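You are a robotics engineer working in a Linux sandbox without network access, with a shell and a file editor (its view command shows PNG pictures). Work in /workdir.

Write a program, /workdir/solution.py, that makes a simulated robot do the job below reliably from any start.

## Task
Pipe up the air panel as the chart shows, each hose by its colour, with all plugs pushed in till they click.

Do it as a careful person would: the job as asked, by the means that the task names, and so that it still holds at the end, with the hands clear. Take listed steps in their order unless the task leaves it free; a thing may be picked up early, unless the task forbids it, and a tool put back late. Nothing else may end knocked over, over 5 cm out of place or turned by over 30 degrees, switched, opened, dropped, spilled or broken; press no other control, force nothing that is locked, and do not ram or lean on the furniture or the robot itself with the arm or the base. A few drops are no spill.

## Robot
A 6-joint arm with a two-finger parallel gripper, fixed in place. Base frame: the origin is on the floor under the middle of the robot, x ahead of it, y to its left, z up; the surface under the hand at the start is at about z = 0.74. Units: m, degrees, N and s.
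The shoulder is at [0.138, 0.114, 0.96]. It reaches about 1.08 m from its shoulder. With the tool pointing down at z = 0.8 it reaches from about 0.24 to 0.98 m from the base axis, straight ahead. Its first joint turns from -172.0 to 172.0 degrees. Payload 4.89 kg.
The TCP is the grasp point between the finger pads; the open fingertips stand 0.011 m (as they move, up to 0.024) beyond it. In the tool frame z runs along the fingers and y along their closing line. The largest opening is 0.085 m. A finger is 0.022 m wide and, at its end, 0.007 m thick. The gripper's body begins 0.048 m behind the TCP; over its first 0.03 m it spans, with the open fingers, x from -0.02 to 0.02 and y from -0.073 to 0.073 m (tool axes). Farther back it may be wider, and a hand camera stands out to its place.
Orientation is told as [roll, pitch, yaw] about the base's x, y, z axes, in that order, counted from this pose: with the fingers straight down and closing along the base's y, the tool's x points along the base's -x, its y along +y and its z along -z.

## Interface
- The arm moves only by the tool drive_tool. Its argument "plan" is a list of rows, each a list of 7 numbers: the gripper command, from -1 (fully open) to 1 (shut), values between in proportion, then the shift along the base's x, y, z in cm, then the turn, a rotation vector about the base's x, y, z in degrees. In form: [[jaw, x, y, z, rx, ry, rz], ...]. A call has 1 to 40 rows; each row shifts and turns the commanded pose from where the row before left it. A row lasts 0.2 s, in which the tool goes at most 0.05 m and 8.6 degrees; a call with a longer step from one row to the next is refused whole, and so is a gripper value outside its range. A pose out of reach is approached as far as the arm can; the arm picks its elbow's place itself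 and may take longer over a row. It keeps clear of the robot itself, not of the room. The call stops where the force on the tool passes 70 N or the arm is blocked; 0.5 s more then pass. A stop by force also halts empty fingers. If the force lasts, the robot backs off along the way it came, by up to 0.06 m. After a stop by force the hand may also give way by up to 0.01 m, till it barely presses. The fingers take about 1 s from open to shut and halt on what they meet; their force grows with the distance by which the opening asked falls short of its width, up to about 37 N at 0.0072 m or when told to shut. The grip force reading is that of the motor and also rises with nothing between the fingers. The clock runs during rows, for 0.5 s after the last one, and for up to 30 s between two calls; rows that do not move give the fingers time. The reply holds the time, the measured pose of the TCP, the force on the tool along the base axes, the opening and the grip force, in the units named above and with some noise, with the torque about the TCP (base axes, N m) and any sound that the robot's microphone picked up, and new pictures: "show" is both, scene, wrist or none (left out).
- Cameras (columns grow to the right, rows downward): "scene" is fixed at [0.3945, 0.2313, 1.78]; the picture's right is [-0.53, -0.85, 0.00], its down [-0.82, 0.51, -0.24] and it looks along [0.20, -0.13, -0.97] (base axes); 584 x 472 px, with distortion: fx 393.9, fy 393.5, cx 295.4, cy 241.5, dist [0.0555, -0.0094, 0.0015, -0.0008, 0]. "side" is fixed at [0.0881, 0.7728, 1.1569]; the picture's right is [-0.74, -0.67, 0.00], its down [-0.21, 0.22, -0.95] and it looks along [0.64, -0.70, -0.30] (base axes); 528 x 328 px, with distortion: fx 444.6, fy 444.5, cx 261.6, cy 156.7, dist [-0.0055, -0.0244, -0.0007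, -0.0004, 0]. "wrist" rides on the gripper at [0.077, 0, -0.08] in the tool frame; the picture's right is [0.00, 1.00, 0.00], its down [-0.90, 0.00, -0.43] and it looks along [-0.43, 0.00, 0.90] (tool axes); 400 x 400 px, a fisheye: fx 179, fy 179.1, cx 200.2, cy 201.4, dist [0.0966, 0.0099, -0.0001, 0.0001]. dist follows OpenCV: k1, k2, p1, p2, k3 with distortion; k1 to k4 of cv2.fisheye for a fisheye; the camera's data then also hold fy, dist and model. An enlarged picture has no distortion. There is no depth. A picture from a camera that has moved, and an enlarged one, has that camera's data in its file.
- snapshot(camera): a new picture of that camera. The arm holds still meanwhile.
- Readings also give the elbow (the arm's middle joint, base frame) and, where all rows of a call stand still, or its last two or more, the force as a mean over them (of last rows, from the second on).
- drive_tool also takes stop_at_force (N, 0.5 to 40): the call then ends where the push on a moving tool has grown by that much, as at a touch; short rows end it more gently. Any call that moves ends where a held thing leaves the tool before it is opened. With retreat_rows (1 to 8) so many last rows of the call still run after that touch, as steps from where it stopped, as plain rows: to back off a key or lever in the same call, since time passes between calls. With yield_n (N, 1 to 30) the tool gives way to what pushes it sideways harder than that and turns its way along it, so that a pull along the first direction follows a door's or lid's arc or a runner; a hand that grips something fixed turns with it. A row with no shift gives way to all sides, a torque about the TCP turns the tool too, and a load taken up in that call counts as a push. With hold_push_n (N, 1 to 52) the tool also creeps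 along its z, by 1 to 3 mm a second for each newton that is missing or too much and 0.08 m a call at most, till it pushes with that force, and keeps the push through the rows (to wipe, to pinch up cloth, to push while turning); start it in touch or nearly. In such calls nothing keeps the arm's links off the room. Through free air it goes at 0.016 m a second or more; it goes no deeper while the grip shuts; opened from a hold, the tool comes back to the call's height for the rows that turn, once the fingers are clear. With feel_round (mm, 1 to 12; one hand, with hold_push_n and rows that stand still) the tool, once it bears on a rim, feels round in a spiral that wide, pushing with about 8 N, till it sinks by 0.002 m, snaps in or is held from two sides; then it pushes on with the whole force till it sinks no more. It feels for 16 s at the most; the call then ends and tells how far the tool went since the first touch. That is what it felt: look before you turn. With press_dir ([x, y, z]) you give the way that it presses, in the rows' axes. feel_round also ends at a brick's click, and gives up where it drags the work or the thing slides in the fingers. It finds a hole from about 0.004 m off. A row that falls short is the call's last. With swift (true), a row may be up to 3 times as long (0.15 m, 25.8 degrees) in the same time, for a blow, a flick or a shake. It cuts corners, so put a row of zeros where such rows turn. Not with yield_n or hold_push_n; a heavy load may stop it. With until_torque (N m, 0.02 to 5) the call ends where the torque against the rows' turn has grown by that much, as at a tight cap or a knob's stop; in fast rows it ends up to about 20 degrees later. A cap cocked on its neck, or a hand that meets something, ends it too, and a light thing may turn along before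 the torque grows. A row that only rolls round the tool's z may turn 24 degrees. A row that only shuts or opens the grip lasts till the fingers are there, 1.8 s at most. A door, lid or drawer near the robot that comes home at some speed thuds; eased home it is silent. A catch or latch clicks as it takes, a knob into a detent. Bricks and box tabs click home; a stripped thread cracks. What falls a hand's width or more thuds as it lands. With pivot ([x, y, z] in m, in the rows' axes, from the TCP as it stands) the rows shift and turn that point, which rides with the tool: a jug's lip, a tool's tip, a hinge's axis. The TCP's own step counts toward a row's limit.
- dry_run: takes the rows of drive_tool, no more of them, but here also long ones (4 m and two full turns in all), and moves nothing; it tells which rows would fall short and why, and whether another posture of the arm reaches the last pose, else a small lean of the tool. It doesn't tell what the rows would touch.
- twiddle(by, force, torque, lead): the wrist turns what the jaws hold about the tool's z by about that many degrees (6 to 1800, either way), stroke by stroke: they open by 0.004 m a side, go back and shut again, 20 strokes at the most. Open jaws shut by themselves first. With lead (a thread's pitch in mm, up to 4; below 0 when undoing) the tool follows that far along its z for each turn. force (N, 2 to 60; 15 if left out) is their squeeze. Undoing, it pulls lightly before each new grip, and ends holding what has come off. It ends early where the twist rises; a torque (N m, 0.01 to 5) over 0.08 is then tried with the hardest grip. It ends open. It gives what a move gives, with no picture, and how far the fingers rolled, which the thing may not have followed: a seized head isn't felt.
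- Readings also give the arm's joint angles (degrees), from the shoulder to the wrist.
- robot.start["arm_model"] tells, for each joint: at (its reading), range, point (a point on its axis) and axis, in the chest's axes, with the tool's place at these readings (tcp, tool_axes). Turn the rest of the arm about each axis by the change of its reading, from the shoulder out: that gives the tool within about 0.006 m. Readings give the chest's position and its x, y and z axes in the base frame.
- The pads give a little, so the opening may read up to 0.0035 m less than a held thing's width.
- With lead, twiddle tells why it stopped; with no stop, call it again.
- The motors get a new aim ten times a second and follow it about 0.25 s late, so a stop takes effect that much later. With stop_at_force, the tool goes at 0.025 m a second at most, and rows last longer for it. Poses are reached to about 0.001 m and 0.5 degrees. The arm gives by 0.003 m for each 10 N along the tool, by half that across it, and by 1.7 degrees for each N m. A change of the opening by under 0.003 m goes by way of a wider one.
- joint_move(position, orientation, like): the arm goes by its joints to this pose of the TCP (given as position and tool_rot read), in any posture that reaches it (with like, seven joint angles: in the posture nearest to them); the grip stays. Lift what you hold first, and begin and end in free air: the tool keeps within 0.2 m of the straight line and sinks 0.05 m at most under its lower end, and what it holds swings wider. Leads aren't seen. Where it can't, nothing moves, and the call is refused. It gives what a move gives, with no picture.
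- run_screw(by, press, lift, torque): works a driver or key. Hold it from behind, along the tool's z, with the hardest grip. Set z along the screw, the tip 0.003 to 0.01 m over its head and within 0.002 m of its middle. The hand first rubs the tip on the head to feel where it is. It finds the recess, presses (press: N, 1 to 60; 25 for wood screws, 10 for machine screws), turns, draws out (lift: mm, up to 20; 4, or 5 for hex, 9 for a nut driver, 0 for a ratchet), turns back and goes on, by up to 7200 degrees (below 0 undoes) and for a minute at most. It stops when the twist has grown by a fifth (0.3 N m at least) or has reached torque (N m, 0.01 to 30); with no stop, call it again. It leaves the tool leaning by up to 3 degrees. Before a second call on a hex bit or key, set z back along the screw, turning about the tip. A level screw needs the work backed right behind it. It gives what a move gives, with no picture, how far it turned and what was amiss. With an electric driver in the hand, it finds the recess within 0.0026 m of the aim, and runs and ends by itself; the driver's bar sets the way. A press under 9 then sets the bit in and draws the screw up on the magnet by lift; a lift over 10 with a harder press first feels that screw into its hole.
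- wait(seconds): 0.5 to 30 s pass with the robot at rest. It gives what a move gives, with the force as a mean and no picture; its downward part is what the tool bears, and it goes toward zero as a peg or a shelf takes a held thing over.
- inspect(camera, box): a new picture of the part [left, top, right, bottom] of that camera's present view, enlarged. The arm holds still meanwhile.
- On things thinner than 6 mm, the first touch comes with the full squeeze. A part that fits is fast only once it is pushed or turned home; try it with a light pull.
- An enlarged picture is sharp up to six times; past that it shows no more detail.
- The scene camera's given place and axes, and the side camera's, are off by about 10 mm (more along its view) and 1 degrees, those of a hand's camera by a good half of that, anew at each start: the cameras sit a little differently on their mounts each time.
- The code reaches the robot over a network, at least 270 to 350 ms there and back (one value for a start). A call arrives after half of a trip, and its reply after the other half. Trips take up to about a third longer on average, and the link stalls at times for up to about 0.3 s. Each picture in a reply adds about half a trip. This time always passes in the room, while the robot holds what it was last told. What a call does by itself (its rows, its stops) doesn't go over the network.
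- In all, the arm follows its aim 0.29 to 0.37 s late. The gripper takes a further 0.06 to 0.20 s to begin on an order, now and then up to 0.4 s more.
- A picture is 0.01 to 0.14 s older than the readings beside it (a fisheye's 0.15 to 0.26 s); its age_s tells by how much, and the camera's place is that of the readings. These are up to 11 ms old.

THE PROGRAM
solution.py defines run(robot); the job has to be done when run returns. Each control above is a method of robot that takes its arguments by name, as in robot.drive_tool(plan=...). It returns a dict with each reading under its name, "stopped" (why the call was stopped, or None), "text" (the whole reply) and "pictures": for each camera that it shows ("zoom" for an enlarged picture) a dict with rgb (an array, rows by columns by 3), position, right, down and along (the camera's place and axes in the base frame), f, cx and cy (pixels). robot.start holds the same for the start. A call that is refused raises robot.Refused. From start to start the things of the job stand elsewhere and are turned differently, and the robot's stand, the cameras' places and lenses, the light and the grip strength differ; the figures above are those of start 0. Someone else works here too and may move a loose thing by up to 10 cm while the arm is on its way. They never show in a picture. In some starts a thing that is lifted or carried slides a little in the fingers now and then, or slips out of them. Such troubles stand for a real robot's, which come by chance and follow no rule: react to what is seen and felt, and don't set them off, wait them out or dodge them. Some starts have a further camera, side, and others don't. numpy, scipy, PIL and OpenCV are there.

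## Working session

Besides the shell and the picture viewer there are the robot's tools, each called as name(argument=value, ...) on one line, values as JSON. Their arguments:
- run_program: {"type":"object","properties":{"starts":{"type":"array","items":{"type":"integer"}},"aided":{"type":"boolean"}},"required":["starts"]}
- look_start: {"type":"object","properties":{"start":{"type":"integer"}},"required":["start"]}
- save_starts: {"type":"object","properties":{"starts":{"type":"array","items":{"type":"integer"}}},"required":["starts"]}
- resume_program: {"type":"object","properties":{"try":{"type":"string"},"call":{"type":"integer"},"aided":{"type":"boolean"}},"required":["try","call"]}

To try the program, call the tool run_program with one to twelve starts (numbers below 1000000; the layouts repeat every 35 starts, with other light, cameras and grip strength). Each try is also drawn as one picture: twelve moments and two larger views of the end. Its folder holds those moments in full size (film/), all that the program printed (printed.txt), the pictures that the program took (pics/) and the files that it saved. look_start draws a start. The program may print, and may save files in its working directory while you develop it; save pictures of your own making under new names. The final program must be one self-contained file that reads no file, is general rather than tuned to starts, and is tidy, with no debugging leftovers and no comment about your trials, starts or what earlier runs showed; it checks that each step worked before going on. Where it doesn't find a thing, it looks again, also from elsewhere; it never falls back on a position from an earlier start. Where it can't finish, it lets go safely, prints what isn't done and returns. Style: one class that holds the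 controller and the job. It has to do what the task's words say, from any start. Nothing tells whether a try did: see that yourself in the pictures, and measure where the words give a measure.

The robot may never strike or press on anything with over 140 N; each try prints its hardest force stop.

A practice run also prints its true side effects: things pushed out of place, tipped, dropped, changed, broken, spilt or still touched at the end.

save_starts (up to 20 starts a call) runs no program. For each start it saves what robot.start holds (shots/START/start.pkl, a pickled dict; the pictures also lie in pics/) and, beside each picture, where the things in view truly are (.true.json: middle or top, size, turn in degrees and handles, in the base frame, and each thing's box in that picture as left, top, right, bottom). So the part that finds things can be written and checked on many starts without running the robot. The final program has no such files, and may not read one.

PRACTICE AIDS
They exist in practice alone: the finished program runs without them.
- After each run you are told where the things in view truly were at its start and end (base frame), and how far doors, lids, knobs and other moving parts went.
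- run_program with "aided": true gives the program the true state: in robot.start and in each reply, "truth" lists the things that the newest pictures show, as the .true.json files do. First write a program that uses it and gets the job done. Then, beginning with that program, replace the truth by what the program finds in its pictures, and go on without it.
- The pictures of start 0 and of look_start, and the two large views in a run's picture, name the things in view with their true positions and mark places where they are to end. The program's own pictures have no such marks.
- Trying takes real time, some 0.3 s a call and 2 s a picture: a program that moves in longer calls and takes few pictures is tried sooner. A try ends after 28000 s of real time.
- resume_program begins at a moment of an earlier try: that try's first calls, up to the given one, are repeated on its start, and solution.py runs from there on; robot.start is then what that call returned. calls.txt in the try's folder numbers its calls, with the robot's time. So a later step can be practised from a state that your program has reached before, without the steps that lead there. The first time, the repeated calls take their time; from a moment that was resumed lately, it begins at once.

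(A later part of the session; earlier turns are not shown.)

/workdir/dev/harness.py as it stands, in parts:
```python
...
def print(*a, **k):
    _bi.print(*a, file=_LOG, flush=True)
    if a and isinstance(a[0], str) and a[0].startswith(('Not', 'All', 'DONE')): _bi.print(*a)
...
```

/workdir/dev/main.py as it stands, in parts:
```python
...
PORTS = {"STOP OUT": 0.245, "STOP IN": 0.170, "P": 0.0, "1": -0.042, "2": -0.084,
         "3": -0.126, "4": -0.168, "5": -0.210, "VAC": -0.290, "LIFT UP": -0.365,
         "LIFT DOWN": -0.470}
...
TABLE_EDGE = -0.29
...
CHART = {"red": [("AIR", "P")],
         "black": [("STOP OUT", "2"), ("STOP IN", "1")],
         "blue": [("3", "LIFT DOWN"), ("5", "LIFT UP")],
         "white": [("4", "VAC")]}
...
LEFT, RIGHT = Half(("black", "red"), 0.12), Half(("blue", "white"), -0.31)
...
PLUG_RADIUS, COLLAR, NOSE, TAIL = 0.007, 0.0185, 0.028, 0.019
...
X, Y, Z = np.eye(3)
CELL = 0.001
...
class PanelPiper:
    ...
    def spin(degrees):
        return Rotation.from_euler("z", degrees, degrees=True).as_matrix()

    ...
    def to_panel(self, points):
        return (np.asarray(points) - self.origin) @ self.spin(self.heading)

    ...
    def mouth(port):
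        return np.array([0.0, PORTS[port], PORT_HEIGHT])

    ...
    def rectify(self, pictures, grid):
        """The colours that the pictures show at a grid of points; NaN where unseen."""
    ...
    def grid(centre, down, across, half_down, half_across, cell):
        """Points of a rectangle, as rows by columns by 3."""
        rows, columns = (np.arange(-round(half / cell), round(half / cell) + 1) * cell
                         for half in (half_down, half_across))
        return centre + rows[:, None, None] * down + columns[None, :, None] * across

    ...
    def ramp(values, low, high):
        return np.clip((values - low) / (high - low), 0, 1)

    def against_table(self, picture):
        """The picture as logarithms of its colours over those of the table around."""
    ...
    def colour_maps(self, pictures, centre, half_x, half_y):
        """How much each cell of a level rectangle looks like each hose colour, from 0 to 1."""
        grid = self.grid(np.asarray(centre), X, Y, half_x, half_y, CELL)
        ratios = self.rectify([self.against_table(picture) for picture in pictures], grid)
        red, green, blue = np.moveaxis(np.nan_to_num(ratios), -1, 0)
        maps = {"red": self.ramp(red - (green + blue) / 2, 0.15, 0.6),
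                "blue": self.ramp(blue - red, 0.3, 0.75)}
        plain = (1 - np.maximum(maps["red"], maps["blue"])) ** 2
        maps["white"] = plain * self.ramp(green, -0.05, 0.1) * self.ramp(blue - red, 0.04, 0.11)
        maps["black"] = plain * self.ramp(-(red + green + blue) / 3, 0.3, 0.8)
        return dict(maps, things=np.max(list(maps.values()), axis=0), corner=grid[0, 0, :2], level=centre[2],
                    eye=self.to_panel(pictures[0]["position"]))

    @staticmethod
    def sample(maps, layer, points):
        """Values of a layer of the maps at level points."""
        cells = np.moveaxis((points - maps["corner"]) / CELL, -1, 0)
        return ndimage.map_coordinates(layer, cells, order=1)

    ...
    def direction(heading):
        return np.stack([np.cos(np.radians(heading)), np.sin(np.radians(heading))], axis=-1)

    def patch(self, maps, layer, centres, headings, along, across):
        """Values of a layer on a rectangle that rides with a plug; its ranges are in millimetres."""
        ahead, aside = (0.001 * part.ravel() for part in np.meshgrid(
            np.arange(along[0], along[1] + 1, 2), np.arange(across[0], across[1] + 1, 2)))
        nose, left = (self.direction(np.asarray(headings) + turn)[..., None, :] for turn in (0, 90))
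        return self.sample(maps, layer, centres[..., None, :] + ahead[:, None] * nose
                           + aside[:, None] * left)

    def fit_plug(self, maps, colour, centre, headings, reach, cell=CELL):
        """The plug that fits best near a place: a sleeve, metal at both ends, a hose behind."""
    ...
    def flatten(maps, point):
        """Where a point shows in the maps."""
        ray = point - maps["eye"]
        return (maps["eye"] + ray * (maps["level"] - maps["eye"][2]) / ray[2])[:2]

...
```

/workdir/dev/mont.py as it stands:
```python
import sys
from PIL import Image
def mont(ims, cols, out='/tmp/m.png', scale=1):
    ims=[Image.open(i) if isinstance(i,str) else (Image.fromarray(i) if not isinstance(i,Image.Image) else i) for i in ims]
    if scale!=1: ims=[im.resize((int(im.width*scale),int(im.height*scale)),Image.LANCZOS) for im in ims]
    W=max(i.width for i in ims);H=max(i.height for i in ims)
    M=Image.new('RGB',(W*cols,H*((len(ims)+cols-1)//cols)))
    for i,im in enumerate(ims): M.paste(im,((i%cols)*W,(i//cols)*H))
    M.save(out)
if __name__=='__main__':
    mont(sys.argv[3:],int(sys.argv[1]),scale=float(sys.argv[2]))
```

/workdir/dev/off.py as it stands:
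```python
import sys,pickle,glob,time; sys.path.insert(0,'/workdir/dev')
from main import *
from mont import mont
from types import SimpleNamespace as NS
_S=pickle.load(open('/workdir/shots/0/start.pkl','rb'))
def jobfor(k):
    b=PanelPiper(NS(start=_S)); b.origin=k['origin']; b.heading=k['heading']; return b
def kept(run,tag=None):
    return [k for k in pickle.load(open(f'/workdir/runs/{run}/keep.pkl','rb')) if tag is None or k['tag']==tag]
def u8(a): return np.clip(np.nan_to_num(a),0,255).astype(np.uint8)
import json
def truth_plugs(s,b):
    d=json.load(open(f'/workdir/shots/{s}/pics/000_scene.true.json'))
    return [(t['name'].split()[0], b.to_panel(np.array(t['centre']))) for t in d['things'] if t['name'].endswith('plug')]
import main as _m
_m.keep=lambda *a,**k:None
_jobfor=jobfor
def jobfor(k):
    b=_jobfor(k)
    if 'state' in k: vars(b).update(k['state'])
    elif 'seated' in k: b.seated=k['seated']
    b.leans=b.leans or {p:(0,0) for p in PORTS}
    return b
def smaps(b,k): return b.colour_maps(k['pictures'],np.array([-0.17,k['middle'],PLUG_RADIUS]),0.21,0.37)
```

```bash
cd /workdir/dev; cat > sv.py <<'E'
# sv.py run tag [call numbers (nearest at or after)] : montage of kept pictures; RUN:call picks another run
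from off import *
run,tag=sys.argv[1:3]; ks=kept(run,tag)
if len(sys.argv)>3:
    pick=[]
    for a in sys.argv[3:]:
        if ':' in a: run,a=a.split(':'); ks=kept(run,tag)
        pick.append((run,ks[int(a[1:])] if a[0]=='i' else next((k for k in ks if k['call']>=int(a)),ks[-1])))
else: pick=[(run,k) for k in ks]
out=[]
for run,k in pick:
    b=jobfor(k)
    if tag=='survey':
        g=b.grid(np.array([-0.14,k['middle'],0.007]),-X,-Y,0.17,0.3,0.001 if len(pick)<=4 else 0.0012 if len(pick)<=9 else 0.0016); im=u8(b.rectify(k['pictures'],g))
    else: im=cv2.resize(k['pictures'][0]['rgb'],(300,300))
    im=np.ascontiguousarray(im); cv2.putText(im,f"{run[9:]}#{k['call']} {k.get('port','')}",(5,im.shape[0]-8),0,0.5,(255,255,0),1); out.append(im)
mont(out,(2 if len(pick)<=4 else 3 if len(pick)<=9 else 4) if tag=='survey' else 5,out=f'/tmp/{tag}.png')
E
python3 sv.py 015_start31 survey i0 i1 i4 i8 i9 i10 i11 i12 i13 i14 i15 i16;  grep -A9 "^tug 27" ../runs/015_start31/log.txt | head -8 | cut -c1-260;  grep -A8 "^tug 8 " ../runs/015_start18/log.txt | head -7 | cut -c1-260
```

```text
tug 27 [-0.075  0.256  0.   ] -63.999999999999986 -> [-0.215  0.266] plug to [-0.136  0.169] 0.02315719738285816
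   #258 dry_run would fall short: row 2, 3, 4 (row 2: joint 3 at its end (1 is at the shoulder); short by 0.034 m and 12.0 deg
   #259 dry_run would fall short: row 3, 4 (row 3: joint 3 at its end (1 is at the shoulder); short by 0.032 m and 12.0 degree
   #261 t587.6 n10 p[0.7951, 0.4786, 0.8997] r[-0.6, 0.8, -63.2] F[0.9, 0.0, 0.7] o0.0216 e29.3 
   #262 inspect 
   #263 dry_run would fall short: row 2, 3 (row 2: joint 3 at its end (1 is at the shoulder); short by 0.059 m and 0.0 degrees
   #264 t589.9 n1 p[0.7951, 0.4786, 0.8998] r[-0.6, 0.8, -63.2] F[-0.6, 0.2, 0.1] o0.0216 e29.3 
   #265 t591.7 n4 p[0.7942, 0.479, 0.9684] r[-0.6, 0.8, -63.2] F[-0.4, -0.3, 0.2] o0.0216 e16.5 
tug 8 [-0.061  0.28   0.   ] -75.0 -> [-0.181  0.27 ] plug to [-0.167  0.218] 0.025449193499034493
   #90 dry_run would fall short: row 3, 4, 5 (row 3: joint 3 at its end (1 is at the shoulder); short by 0.015 m and 6.0 degr
   #91 dry_run would fall short: row 5 (row 5: joint 3 at its end (1 is at the shoulder); short by 0.034 m and 15.0 degrees; 
   #93 t179.0 n12 p[0.7023, 0.5932, 0.8975] r[0.1, 1.0, -75.2] F[0.4, 0.9, 0.2] o0.0214 e33.7 
   #94 inspect 
   #95 dry_run would fall short: row 1, 2, 3 (row 1: joint 3 at its end (1 is at the shoulder); short by 0.008 m and 0.0 degr
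   #96 t181.1 n1 p[0.7023, 0.5932, 0.8975] r[0.1, 1.0, -75.2] F[0.3, 0.2, 0.0] o0.0214 e33.7 
```

View /tmp/survey.png

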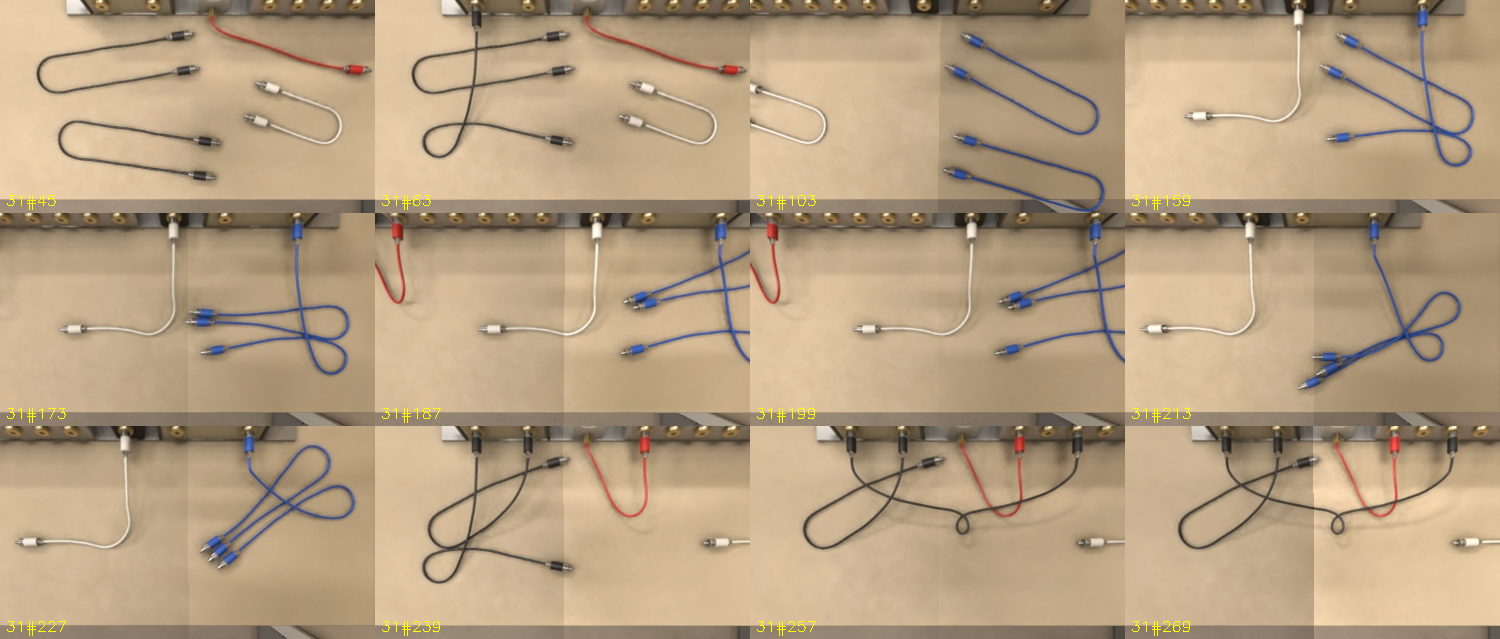

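```bash
cd /workdir/dev; grep -A9 "^--> Plug(colour='blue', centre=array(\[-0.086, -0.346" ../runs/015_start31/log.txt | cut -c1-200 | sed -n '4,10p'; python3 sv.py 015_start18 survey i0 i2 i3 i7 i8 i13 i14 i15 i16 i17 i18 i19; python3 - <<'E'
import pickle
print({(tuple(s['arm_model']['point'][0]),tuple(round(float(v),2) for v in s['chest position'])) for s in (pickle.load(open(f'/workdir/shots/{i}/start.pkl','rb')) for i in range(35))})
E
```

```text
hover [0. 0. 0.] 0.0 1.0
grip Grip(shift=-0.002, depth=np.float64(0.006), pitch=0, roll=np.int64(0))
   #135 t277.8 n6 p[0.7995, -0.0235, 0.8296] r[-0.5, 1.4, 63.2] F[0.2, 0.1, 0.1] o0.0214 e77.3 
   #136 t279.1 n1 p[0.7995, -0.0234, 0.8298] r[-0.5, 1.4, 63.2] F[0.6, -0.1, 0.0] o0.0214 e77.3 
   #137 t280.9 n4 p[0.8001, -0.0215, 0.9014] r[-0.5, 1.4, 63.2] F[0.5, 0.1, -0.9] o0.0214 e73.5 
   #139 t284.6 n11 p[0.7727, 0.0872, 1.0416] r[-0.3, -0.1, 0.2] F[0.2, 0.4, 0.0] o0.0214 e65.8 
   #140 inspect 
{((0.06, 0.0, 0.0), (-0.0, 0.0, 0.96))}
```

View /tmp/survey.png

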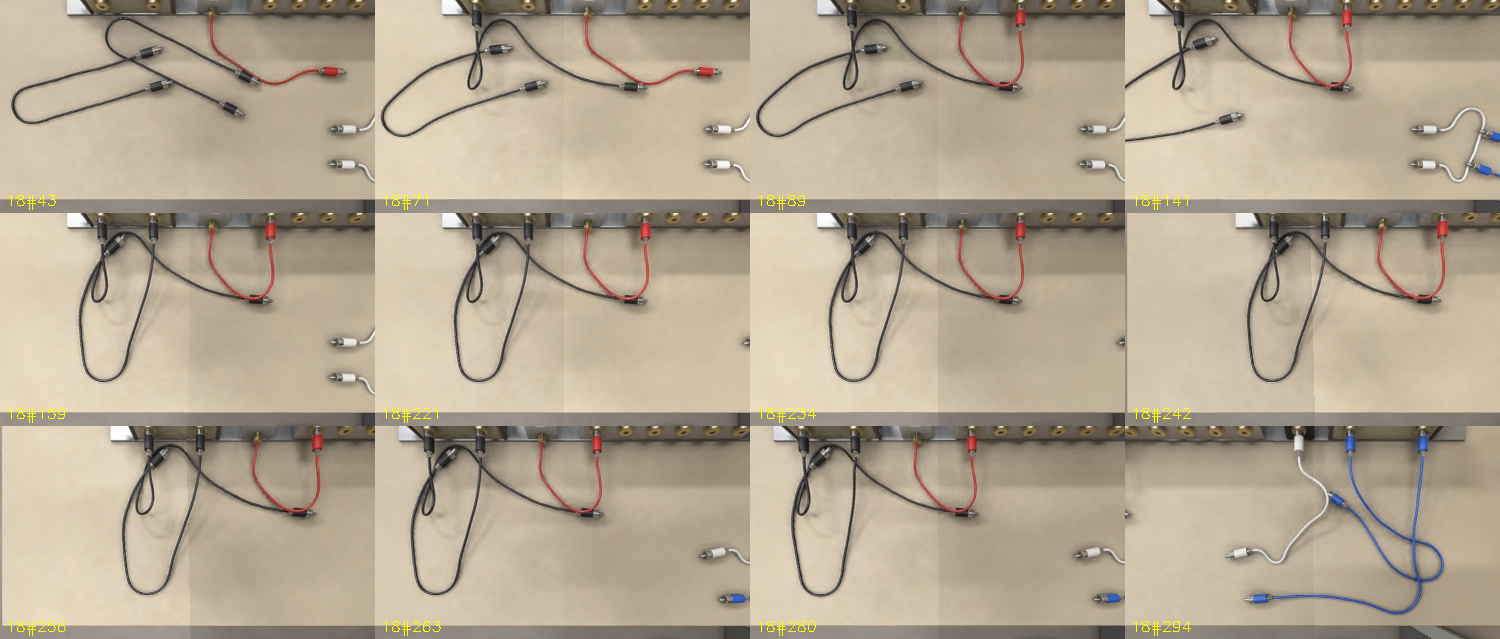

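```bash
cd /workdir/dev; grep -h -o "out of reach.*" ../runs/015*/log.txt | head -2 | cut -c1-300; grep -n "out of reach" ../runs/015_start31/log.txt | head -3 | cut -c1-140; cat > ds.py <<'E'
# labelled surveys from aided runs -> /tmp/ds.pkl : (run, call, middle, ratios, seated, [(colour, xy, z, tilt)], state)
from off import *
import os
def ratios(b,k):
    g=b.grid(np.array([-0.17,k['middle'],PLUG_RADIUS]),X,Y,0.21,0.37,CELL)
    return np.nan_to_num(b.rectify([b.against_table(p) for p in k['pictures']],g)).astype(np.float16)
def load(prefixes):
    D=[]
    for run in sorted(os.listdir('/workdir/runs')):
        if not run.startswith(prefixes): continue
        last=None
        for k in kept(run,'survey'):
            if not k['truths'][-1]: continue
            b=jobfor(k); ts={}
            for tr in k['truths']:
                for t in (tr['things'] if isinstance(tr,dict) else tr):
                    if t['name'].endswith('plug'): ts[tuple(t['centre'])]=t
            P=[(t['name'].split()[0],b.to_panel(np.array(t['centre'])),t['tilt']) for t in ts.values()]
            P=[p for p in P if p[0] in (LEFT if k['middle']>-0.1 else RIGHT).colours and not (p[1][2]>0.033 and p[1][0]>-0.02)]
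            sig=(k['middle']>-0.1,sorted(tuple(np.round(p[1][:2]/0.004)) for p in P))
            if not P or sig==last: continue
            last=sig; D.append((run,k,P))
    return D
if __name__=='__main__':
    D=load(tuple(sys.argv[1:])); print(len(D),sum(len(d[2]) for d in D)); pickle.dump(D,open('/tmp/ds.pkl','wb'))
    acc={}
    for run,k,P in D:
        b=jobfor(k); m=smaps(b,k); R=ratios(b,k).astype(np.float32)
        for c,p,t in P:
            f=b.fit_plug(m,c,p,np.arange(-180,180,6),0.007,0.001)
            if f.score<0.7 or np.linalg.norm(f.centre[:2]+0.005*b.direction(f.heading)-p[:2])>0.004: continue
            S=b.spin(f.heading); g=b.grid(f.centre,-S[:,1],S[:,0],0.016,0.044,0.001)[...,:2]
            r,gr,bl=(b.sample(m,R[...,i],g) for i in range(3)); lum=(r+gr+bl)/3
            acc.setdefault(c,[]).append([lum,bl-r,np.hypot(*np.gradient(lum))])
    rows=[]
    for c,v in acc.items():
        v=np.array(v); print(c,len(v))
        for q in (15,50,85):
            a=np.percentile(v,q,axis=0); rows.append(np.hstack([128+a[0]*128,128+a[1]*400,a[2]*1000]))
    cv2.imwrite('/tmp/a.png',cv2.resize(u8(np.vstack(rows)),None,fx=3.5,fy=3.5,interpolation=0))
E
python3 ds.py 014 015
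```

```text
out of reach, approached as far as the arm can: row 2 (row 2: joint 3 at its end (1 is at the shoulder); short by 0.007 m and 0.0 degrees)']
out of reach, approached as far as the arm can: row 1 (row 1: joint 3 at its end (1 is at the shoulder); short by 0.023 m and 0.0 degrees)']
603:   #532 t1098.8 n23 p[0.7521, 0.6129, 0.7845] r[0.1, 0.2, -61.8] F[-0.6, 0.5, 0.8] o0.0034 e1.1 ['out of reach, approached as far as the
605:   #534 t1102.0 n4 p[0.7502, 0.6123, 0.8199] r[0.5, 0.5, -61.8] F[0.0, 0.2, -0.4] o0.0212 e3.4 ['out of reach, approached as far as the 
620:   #548 t1129.2 n19 p[0.7654, 0.5975, 0.7822] r[0.1, -0.1, -60.1] F[0.3, 1.1, -0.2] o0.0027 e1.1 ['out of reach, approached as far as th
141 408
black 118
blue 166
white 51
```

View /tmp/a.png

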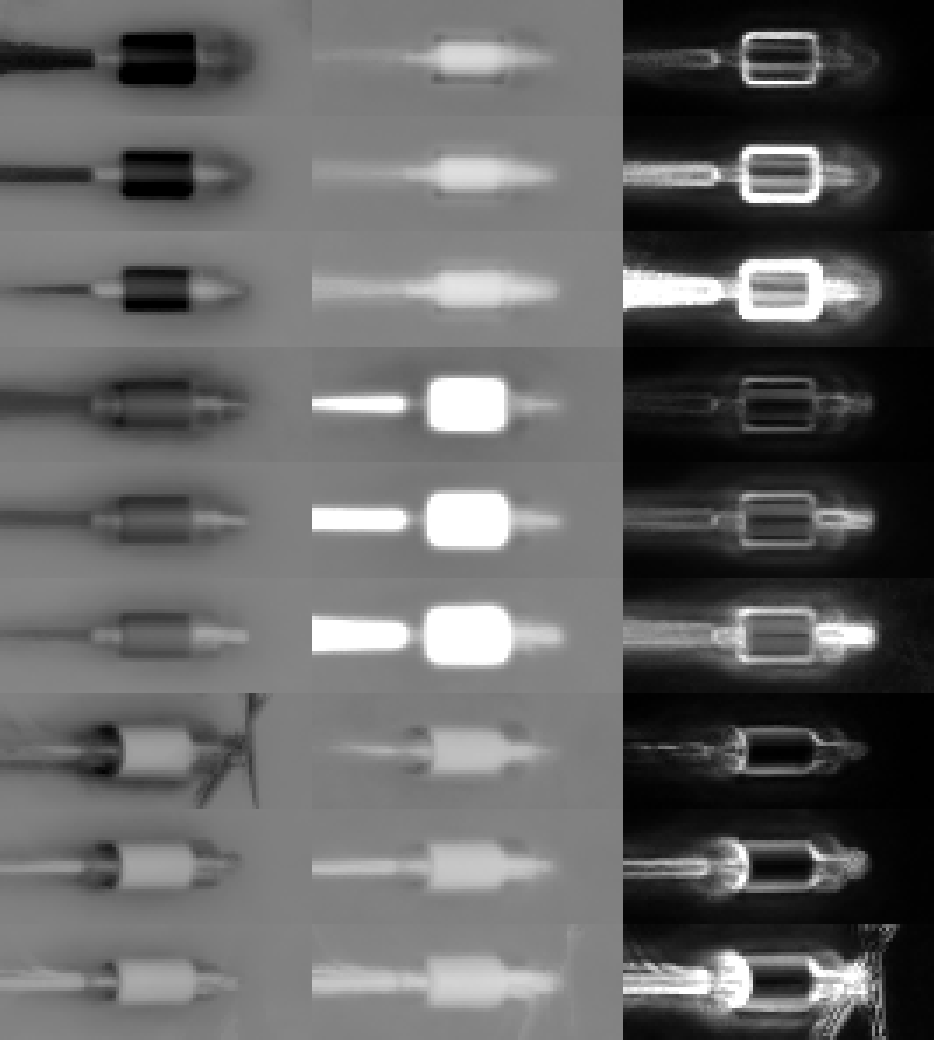

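```bash
cd /workdir/dev; python3 - <<'E'
s=open('main.py').read()
def sub(a,b):
    global s
    assert s.count(a)==1,(s.count(a),a); s=s.replace(a,b)
sub('''        maps["black"] = plain * self.ramp(-(red + green + blue) / 3, 0.3, 0.8)
        return dict(maps, things=np.max(list(maps.values()), axis=0), corner=grid[0, 0, :2], level=centre[2],
                    eye=self.to_panel(pictures[0]["position"]))
''','''        # Shadows keep the warm tint of the table; black and bare metal lack it.
        darkness, grey = -(red + green + blue) / 3, ndimage.gaussian_filter(blue - red, 0.001 / CELL)
        maps["black"] = plain * self.ramp(darkness + 2 * grey, 0.45, 0.9) * self.ramp(darkness, 0.15, 0.35)
        return dict(maps, things=np.max(list(maps.values()), axis=0),
                    metal=plain * (1 - maps["black"]) * self.ramp(grey, 0.04, 0.12),
                    corner=grid[0, 0, :2], level=centre[2], eye=self.to_panel(pictures[0]["position"]))
''')
open('main.py','w').write(s)
E
cat > fe.py <<'E'
# candidate features + labels -> /tmp/fe.pkl
from off import *
from multiprocessing import Pool
D=pickle.load(open('/tmp/ds.pkl','rb'))
NAMES='own6 min6 any6 minown sideL sideH ferr ferrFl collar hose1 hose2 nose ahead metalC metalN metalF mid'.split()
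def feats(b,m,c,cen,hs):
    own=m[c]; oth=m['_o'+c]; anyc=m['_a'+c]; wide=m['_w'+c]
    mean=lambda a,x,l=own: b.patch(m,l,cen,hs,a,x).mean(-1)
    cells=[(a,x) for a in ((-8,-4),(-2,2),(4,8)) for x in ((-5,-3),(3,5))]
    so=np.array([mean(*q) for q in cells]); sa=np.array([mean(*q,anyc) for q in cells]); sd=np.sort([mean((-8,8),(-11,-9)),mean((-8,8),(9,11))],axis=0)
    return np.stack([so.mean(0),sa.min(0),sa.mean(0),so.min(0),sd[0],sd[1],mean((-16,-14),(-1,1)),mean((-15,-13),(-5,5)),mean((13,17),(-5,5)),mean((-28,-22),(0,0),wide),mean((-42,-30),(0,0),wide),mean((21,27),(-1,1)),mean((32,40),(0,0),wide),mean((13,17),(-2,2),m['metal']),mean((20,24),(-1,1),m['metal']),mean((-17,-13),(-1,1),m['metal']),mean((-8,8),(-1,1),anyc)],-1)
def one(d):
    run,k,P=d; b=jobfor(k); m=smaps(b,k); out=[]
    for c in {p[0] for p in P}:
        m['_o'+c]=np.max([m[o] for o in CHART if o!=c and o!='white'],0); m['_a'+c]=np.maximum(m[c],m['_o'+c]); m['_w'+c]=ndimage.maximum_filter(np.maximum(m[c],0.5*m['_o'+c]),5)
        places=b.grid(np.array([-0.17,k['middle']]),X[:2],Y[:2],0.21,0.37,CELL); rest=m[c].copy(); rest[(places[...,0]>-0.004)|(places[...,0]<TABLE_EDGE-0.01)]=0
        for port in b.seated&set(PORTS): rest[np.linalg.norm(places-b.flatten(m,b.mouth(port)-COLLAR*X),axis=-1)<0.016]=0
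        T=[p[1][:2] for p in P if p[0]==c]; blobs=ndimage.gaussian_filter(rest,4)
        pk=[places[i,j] for i,j in zip(*np.nonzero((blobs==ndimage.maximum_filter(blobs,15))&(blobs>0.45)))]
        hs=np.arange(-180,180,10.)
        for t,q in [(t,t) for t in T if t[0]>TABLE_EDGE]+[(None,q) for q in pk if all(np.linalg.norm(q-t)>0.02 for t in T)]:
            cen=b.grid(q,X[:2],Y[:2],0.008,0.008,0.002).reshape(-1,1,2); F=feats(b,m,c,cen,hs).reshape(-1,len(NAMES))
            err=np.full(len(F),1.) if t is None else np.linalg.norm(cen+0.005*b.direction(hs)-t,axis=-1).ravel()
            out.append((run,k['call'],c,q.round(3),t is not None,F.astype(np.float16),err))
    return out
if __name__=='__main__':
    R=[x for o in Pool(2).map(one,D) for x in o]; pickle.dump(R,open('/tmp/fe.pkl','wb')); print(len(R),sum(r[4] for r in R))
E
cat > fit.py <<'E'
import pickle,sys,numpy as np
from scipy.optimize import minimize
R=pickle.load(open('/tmp/fe.pkl','rb')); N='own6 min6 any6 minown sideL sideH ferr ferrFl collar hose1 hose2 nose ahead metalC metalN metalF mid'.split()
def W(**k): return np.array([k.get(n,0.) for n in N])
def report(w,show=5):
    T=[];F=[];bad=0
    for r in R:
        s=r[5].astype(np.float32)@w; i=s.argmax()
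        if r[4]: T.append((s[i],r[0][4:],r[1],r[2],r[3].tolist(),round(r[6][i]*1000))); bad+=r[6][i]>0.006
        else: F.append((s[i],r[0][4:],r[1],r[2],r[3].tolist()))
    T.sort(); F.sort(reverse=True); t=np.array([x[0] for x in T]); f=np.array([x[0] for x in F])
    print('true pct0,1,3,10,50',np.percentile(t,[0,1,3,10,50]).round(2),'false top',f[[0,2,5,10,20]].round(2),'misplaced',bad)
    for x in T[:show]+F[:show]: print('  ',round(float(x[0]),2),*x[1:])
    return T,F
w0=W(own6=.5,minown=.5,sideL=-.25,sideH=-.25,ferrFl=-.25,collar=-.25,hose1=.15,hose2=.15)
if __name__=='__main__':
    report(w0,0); w=w0.copy()
    for it in range(5):
        Xs=[];ys=[]
        for r in R:
            Fm=r[5].astype(np.float32); s=Fm@w
            if r[4]:
                g=r[6]<0.004; Xs.append(Fm[g][s[g].argmax()]); ys.append(1); g=r[6]>0.008; Xs.append(Fm[g][s[g].argmax()]); ys.append(-1)
            else: Xs.append(Fm[s.argmax()]); ys.append(-1)
        A=np.array(Xs) if it==0 else np.r_[A,Xs]; y=np.array(ys) if it==0 else np.r_[y,ys]
        v=minimize(lambda v: np.mean(np.maximum(0,0.2-y*(A@v[:-1]-v[-1]))**2)*100+0.03*np.sum((v[:-1]-0.5*w0)**2),np.r_[w,0.8]).x; w=v[:-1]
    print({n:round(x,2) for n,x in zip(N,w)},v[-1]); report(w)
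E
time python3 fe.py; python3 fit.py
```

```text
902 408
true pct0,1,3,10,50 [0.48 0.5  0.58 0.95 1.23] false top [1.22 1.1  0.96 0.87 0.81] misplaced 12
{'own6': np.float64(0.2), 'min6': np.float64(0.16), 'any6': np.float64(0.34), 'minown': np.float64(-0.15), 'sideL': np.float64(-0.19), 'sideH': np.float64(-0.07), 'ferr': np.float64(-0.16), 'ferrFl': np.float64(-0.24), 'collar': np.float64(-0.01), 'hose1': np.float64(0.34), 'hose2': np.float64(0.17), 'nose': np.float64(0.02), 'ahead': np.float64(-0.06), 'metalC': np.float64(0.31), 'metalN': np.float64(0.2), 'metalF': np.float64(-0.09), 'mid': np.float64(0.17)} 1.2375501786083067
true pct0,1,3,10,50 [1.07 1.21 1.28 1.39 1.51] false top [1.48 1.4  1.3  1.2  1.12] misplaced 3
   1.07 start18 437 black [-0.009, 0.25] 14
   1.15 start18 666 black [-0.002, 0.157] 3
   1.16 start25 196 black [-0.103, -0.001] 6
   1.2 start18 408 black [-0.011, 0.246] 10
   1.21 start31 213 blue [-0.22, -0.405] 4
   1.48 start18 738 black [-0.009, 0.261]
   1.4 start18 638 black [-0.008, 0.25]
   1.4 start18 666 black [-0.008, 0.251]
   1.35 start18 723 black [-0.009, 0.261]
   1.3 start18 696 black [-0.007, 0.252]
real	1m20.146s
user	2m23.982s
sys	0m3.215s
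```

```bash
cd /workdir/dev; cat > fit2.py <<'E'
import fit; from fit import *
fit.R[:]=[r for r in R if not (r[0]=='015_start18' and r[1]>=400 and r[3][0]>-0.02)]
report(W(own6=.15,any6=.4,mid=.2,sideL=-.13,sideH=-.13,ferrFl=-.25,ferr=-.1,hose1=.3,hose2=.2,metalC=.25,metalN=.2,ahead=-.06)/1.6,4)
report(W(own6=.15,any6=.4,mid=.2,sideL=-.15,sideH=-.15,ferrFl=-.35,hose1=.3,hose2=.2,metalC=.22,metalN=.22)/1.6,4)
report(W(own6=.25,any6=.5,mid=.25,sideL=-.2,sideH=-.2,ferrFl=-.35,collar=-.1,hose1=.3,hose2=.2,metalC=.22,metalN=.22)/1.8,4)
E
python3 fit2.py
```

```text
true pct0,1,3,10,50 [0.71 0.74 0.8  0.86 0.96] false top [0.75 0.74 0.73 0.7  0.69] misplaced 1
   0.71 start25 196 black [-0.103, -0.001] 6
   0.72 start18 221 black [-0.107, 0.007] 1
   0.73 start18 397 black [-0.011, 0.246] 10
   0.73 start18 141 black [-0.107, 0.007] 1
   0.75 start31 402 blue [-0.032, -0.372]
   0.75 start4 136 blue [-0.292, -0.467]
   0.74 start31 213 blue [-0.202, -0.438]
   0.74 start31 121 blue [-0.179, -0.508]
true pct0,1,3,10,50 [0.7  0.73 0.8  0.86 0.95] false top [0.77 0.75 0.73 0.72 0.69] misplaced 2
   0.7 start18 397 black [-0.011, 0.246] 10
   0.71 start25 196 black [-0.103, -0.001] 2
   0.72 start18 221 black [-0.107, 0.007] 1
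   0.73 start18 141 black [-0.107, 0.007] 1
   0.77 start31 402 blue [-0.032, -0.372]
   0.76 start4 136 blue [-0.292, -0.467]
   0.75 start31 187 white [-0.038, -0.295]
   0.74 start31 213 blue [-0.202, -0.438]
true pct0,1,3,10,50 [0.69 0.74 0.78 0.87 0.97] false top [0.76 0.73 0.72 0.7  0.68] misplaced 2
   0.69 start18 397 black [-0.011, 0.246] 10
   0.72 start18 221 black [-0.107, 0.007] 3
   0.73 start25 196 black [-0.103, -0.001] 2
   0.73 start18 369 black [-0.107, 0.007] 1
   0.76 start31 402 blue [-0.032, -0.372]
   0.74 start4 136 blue [-0.292, -0.467]
   0.73 start25 232 blue [-0.107, -0.497]
   0.73 start31 213 blue [-0.202, -0.438]
```

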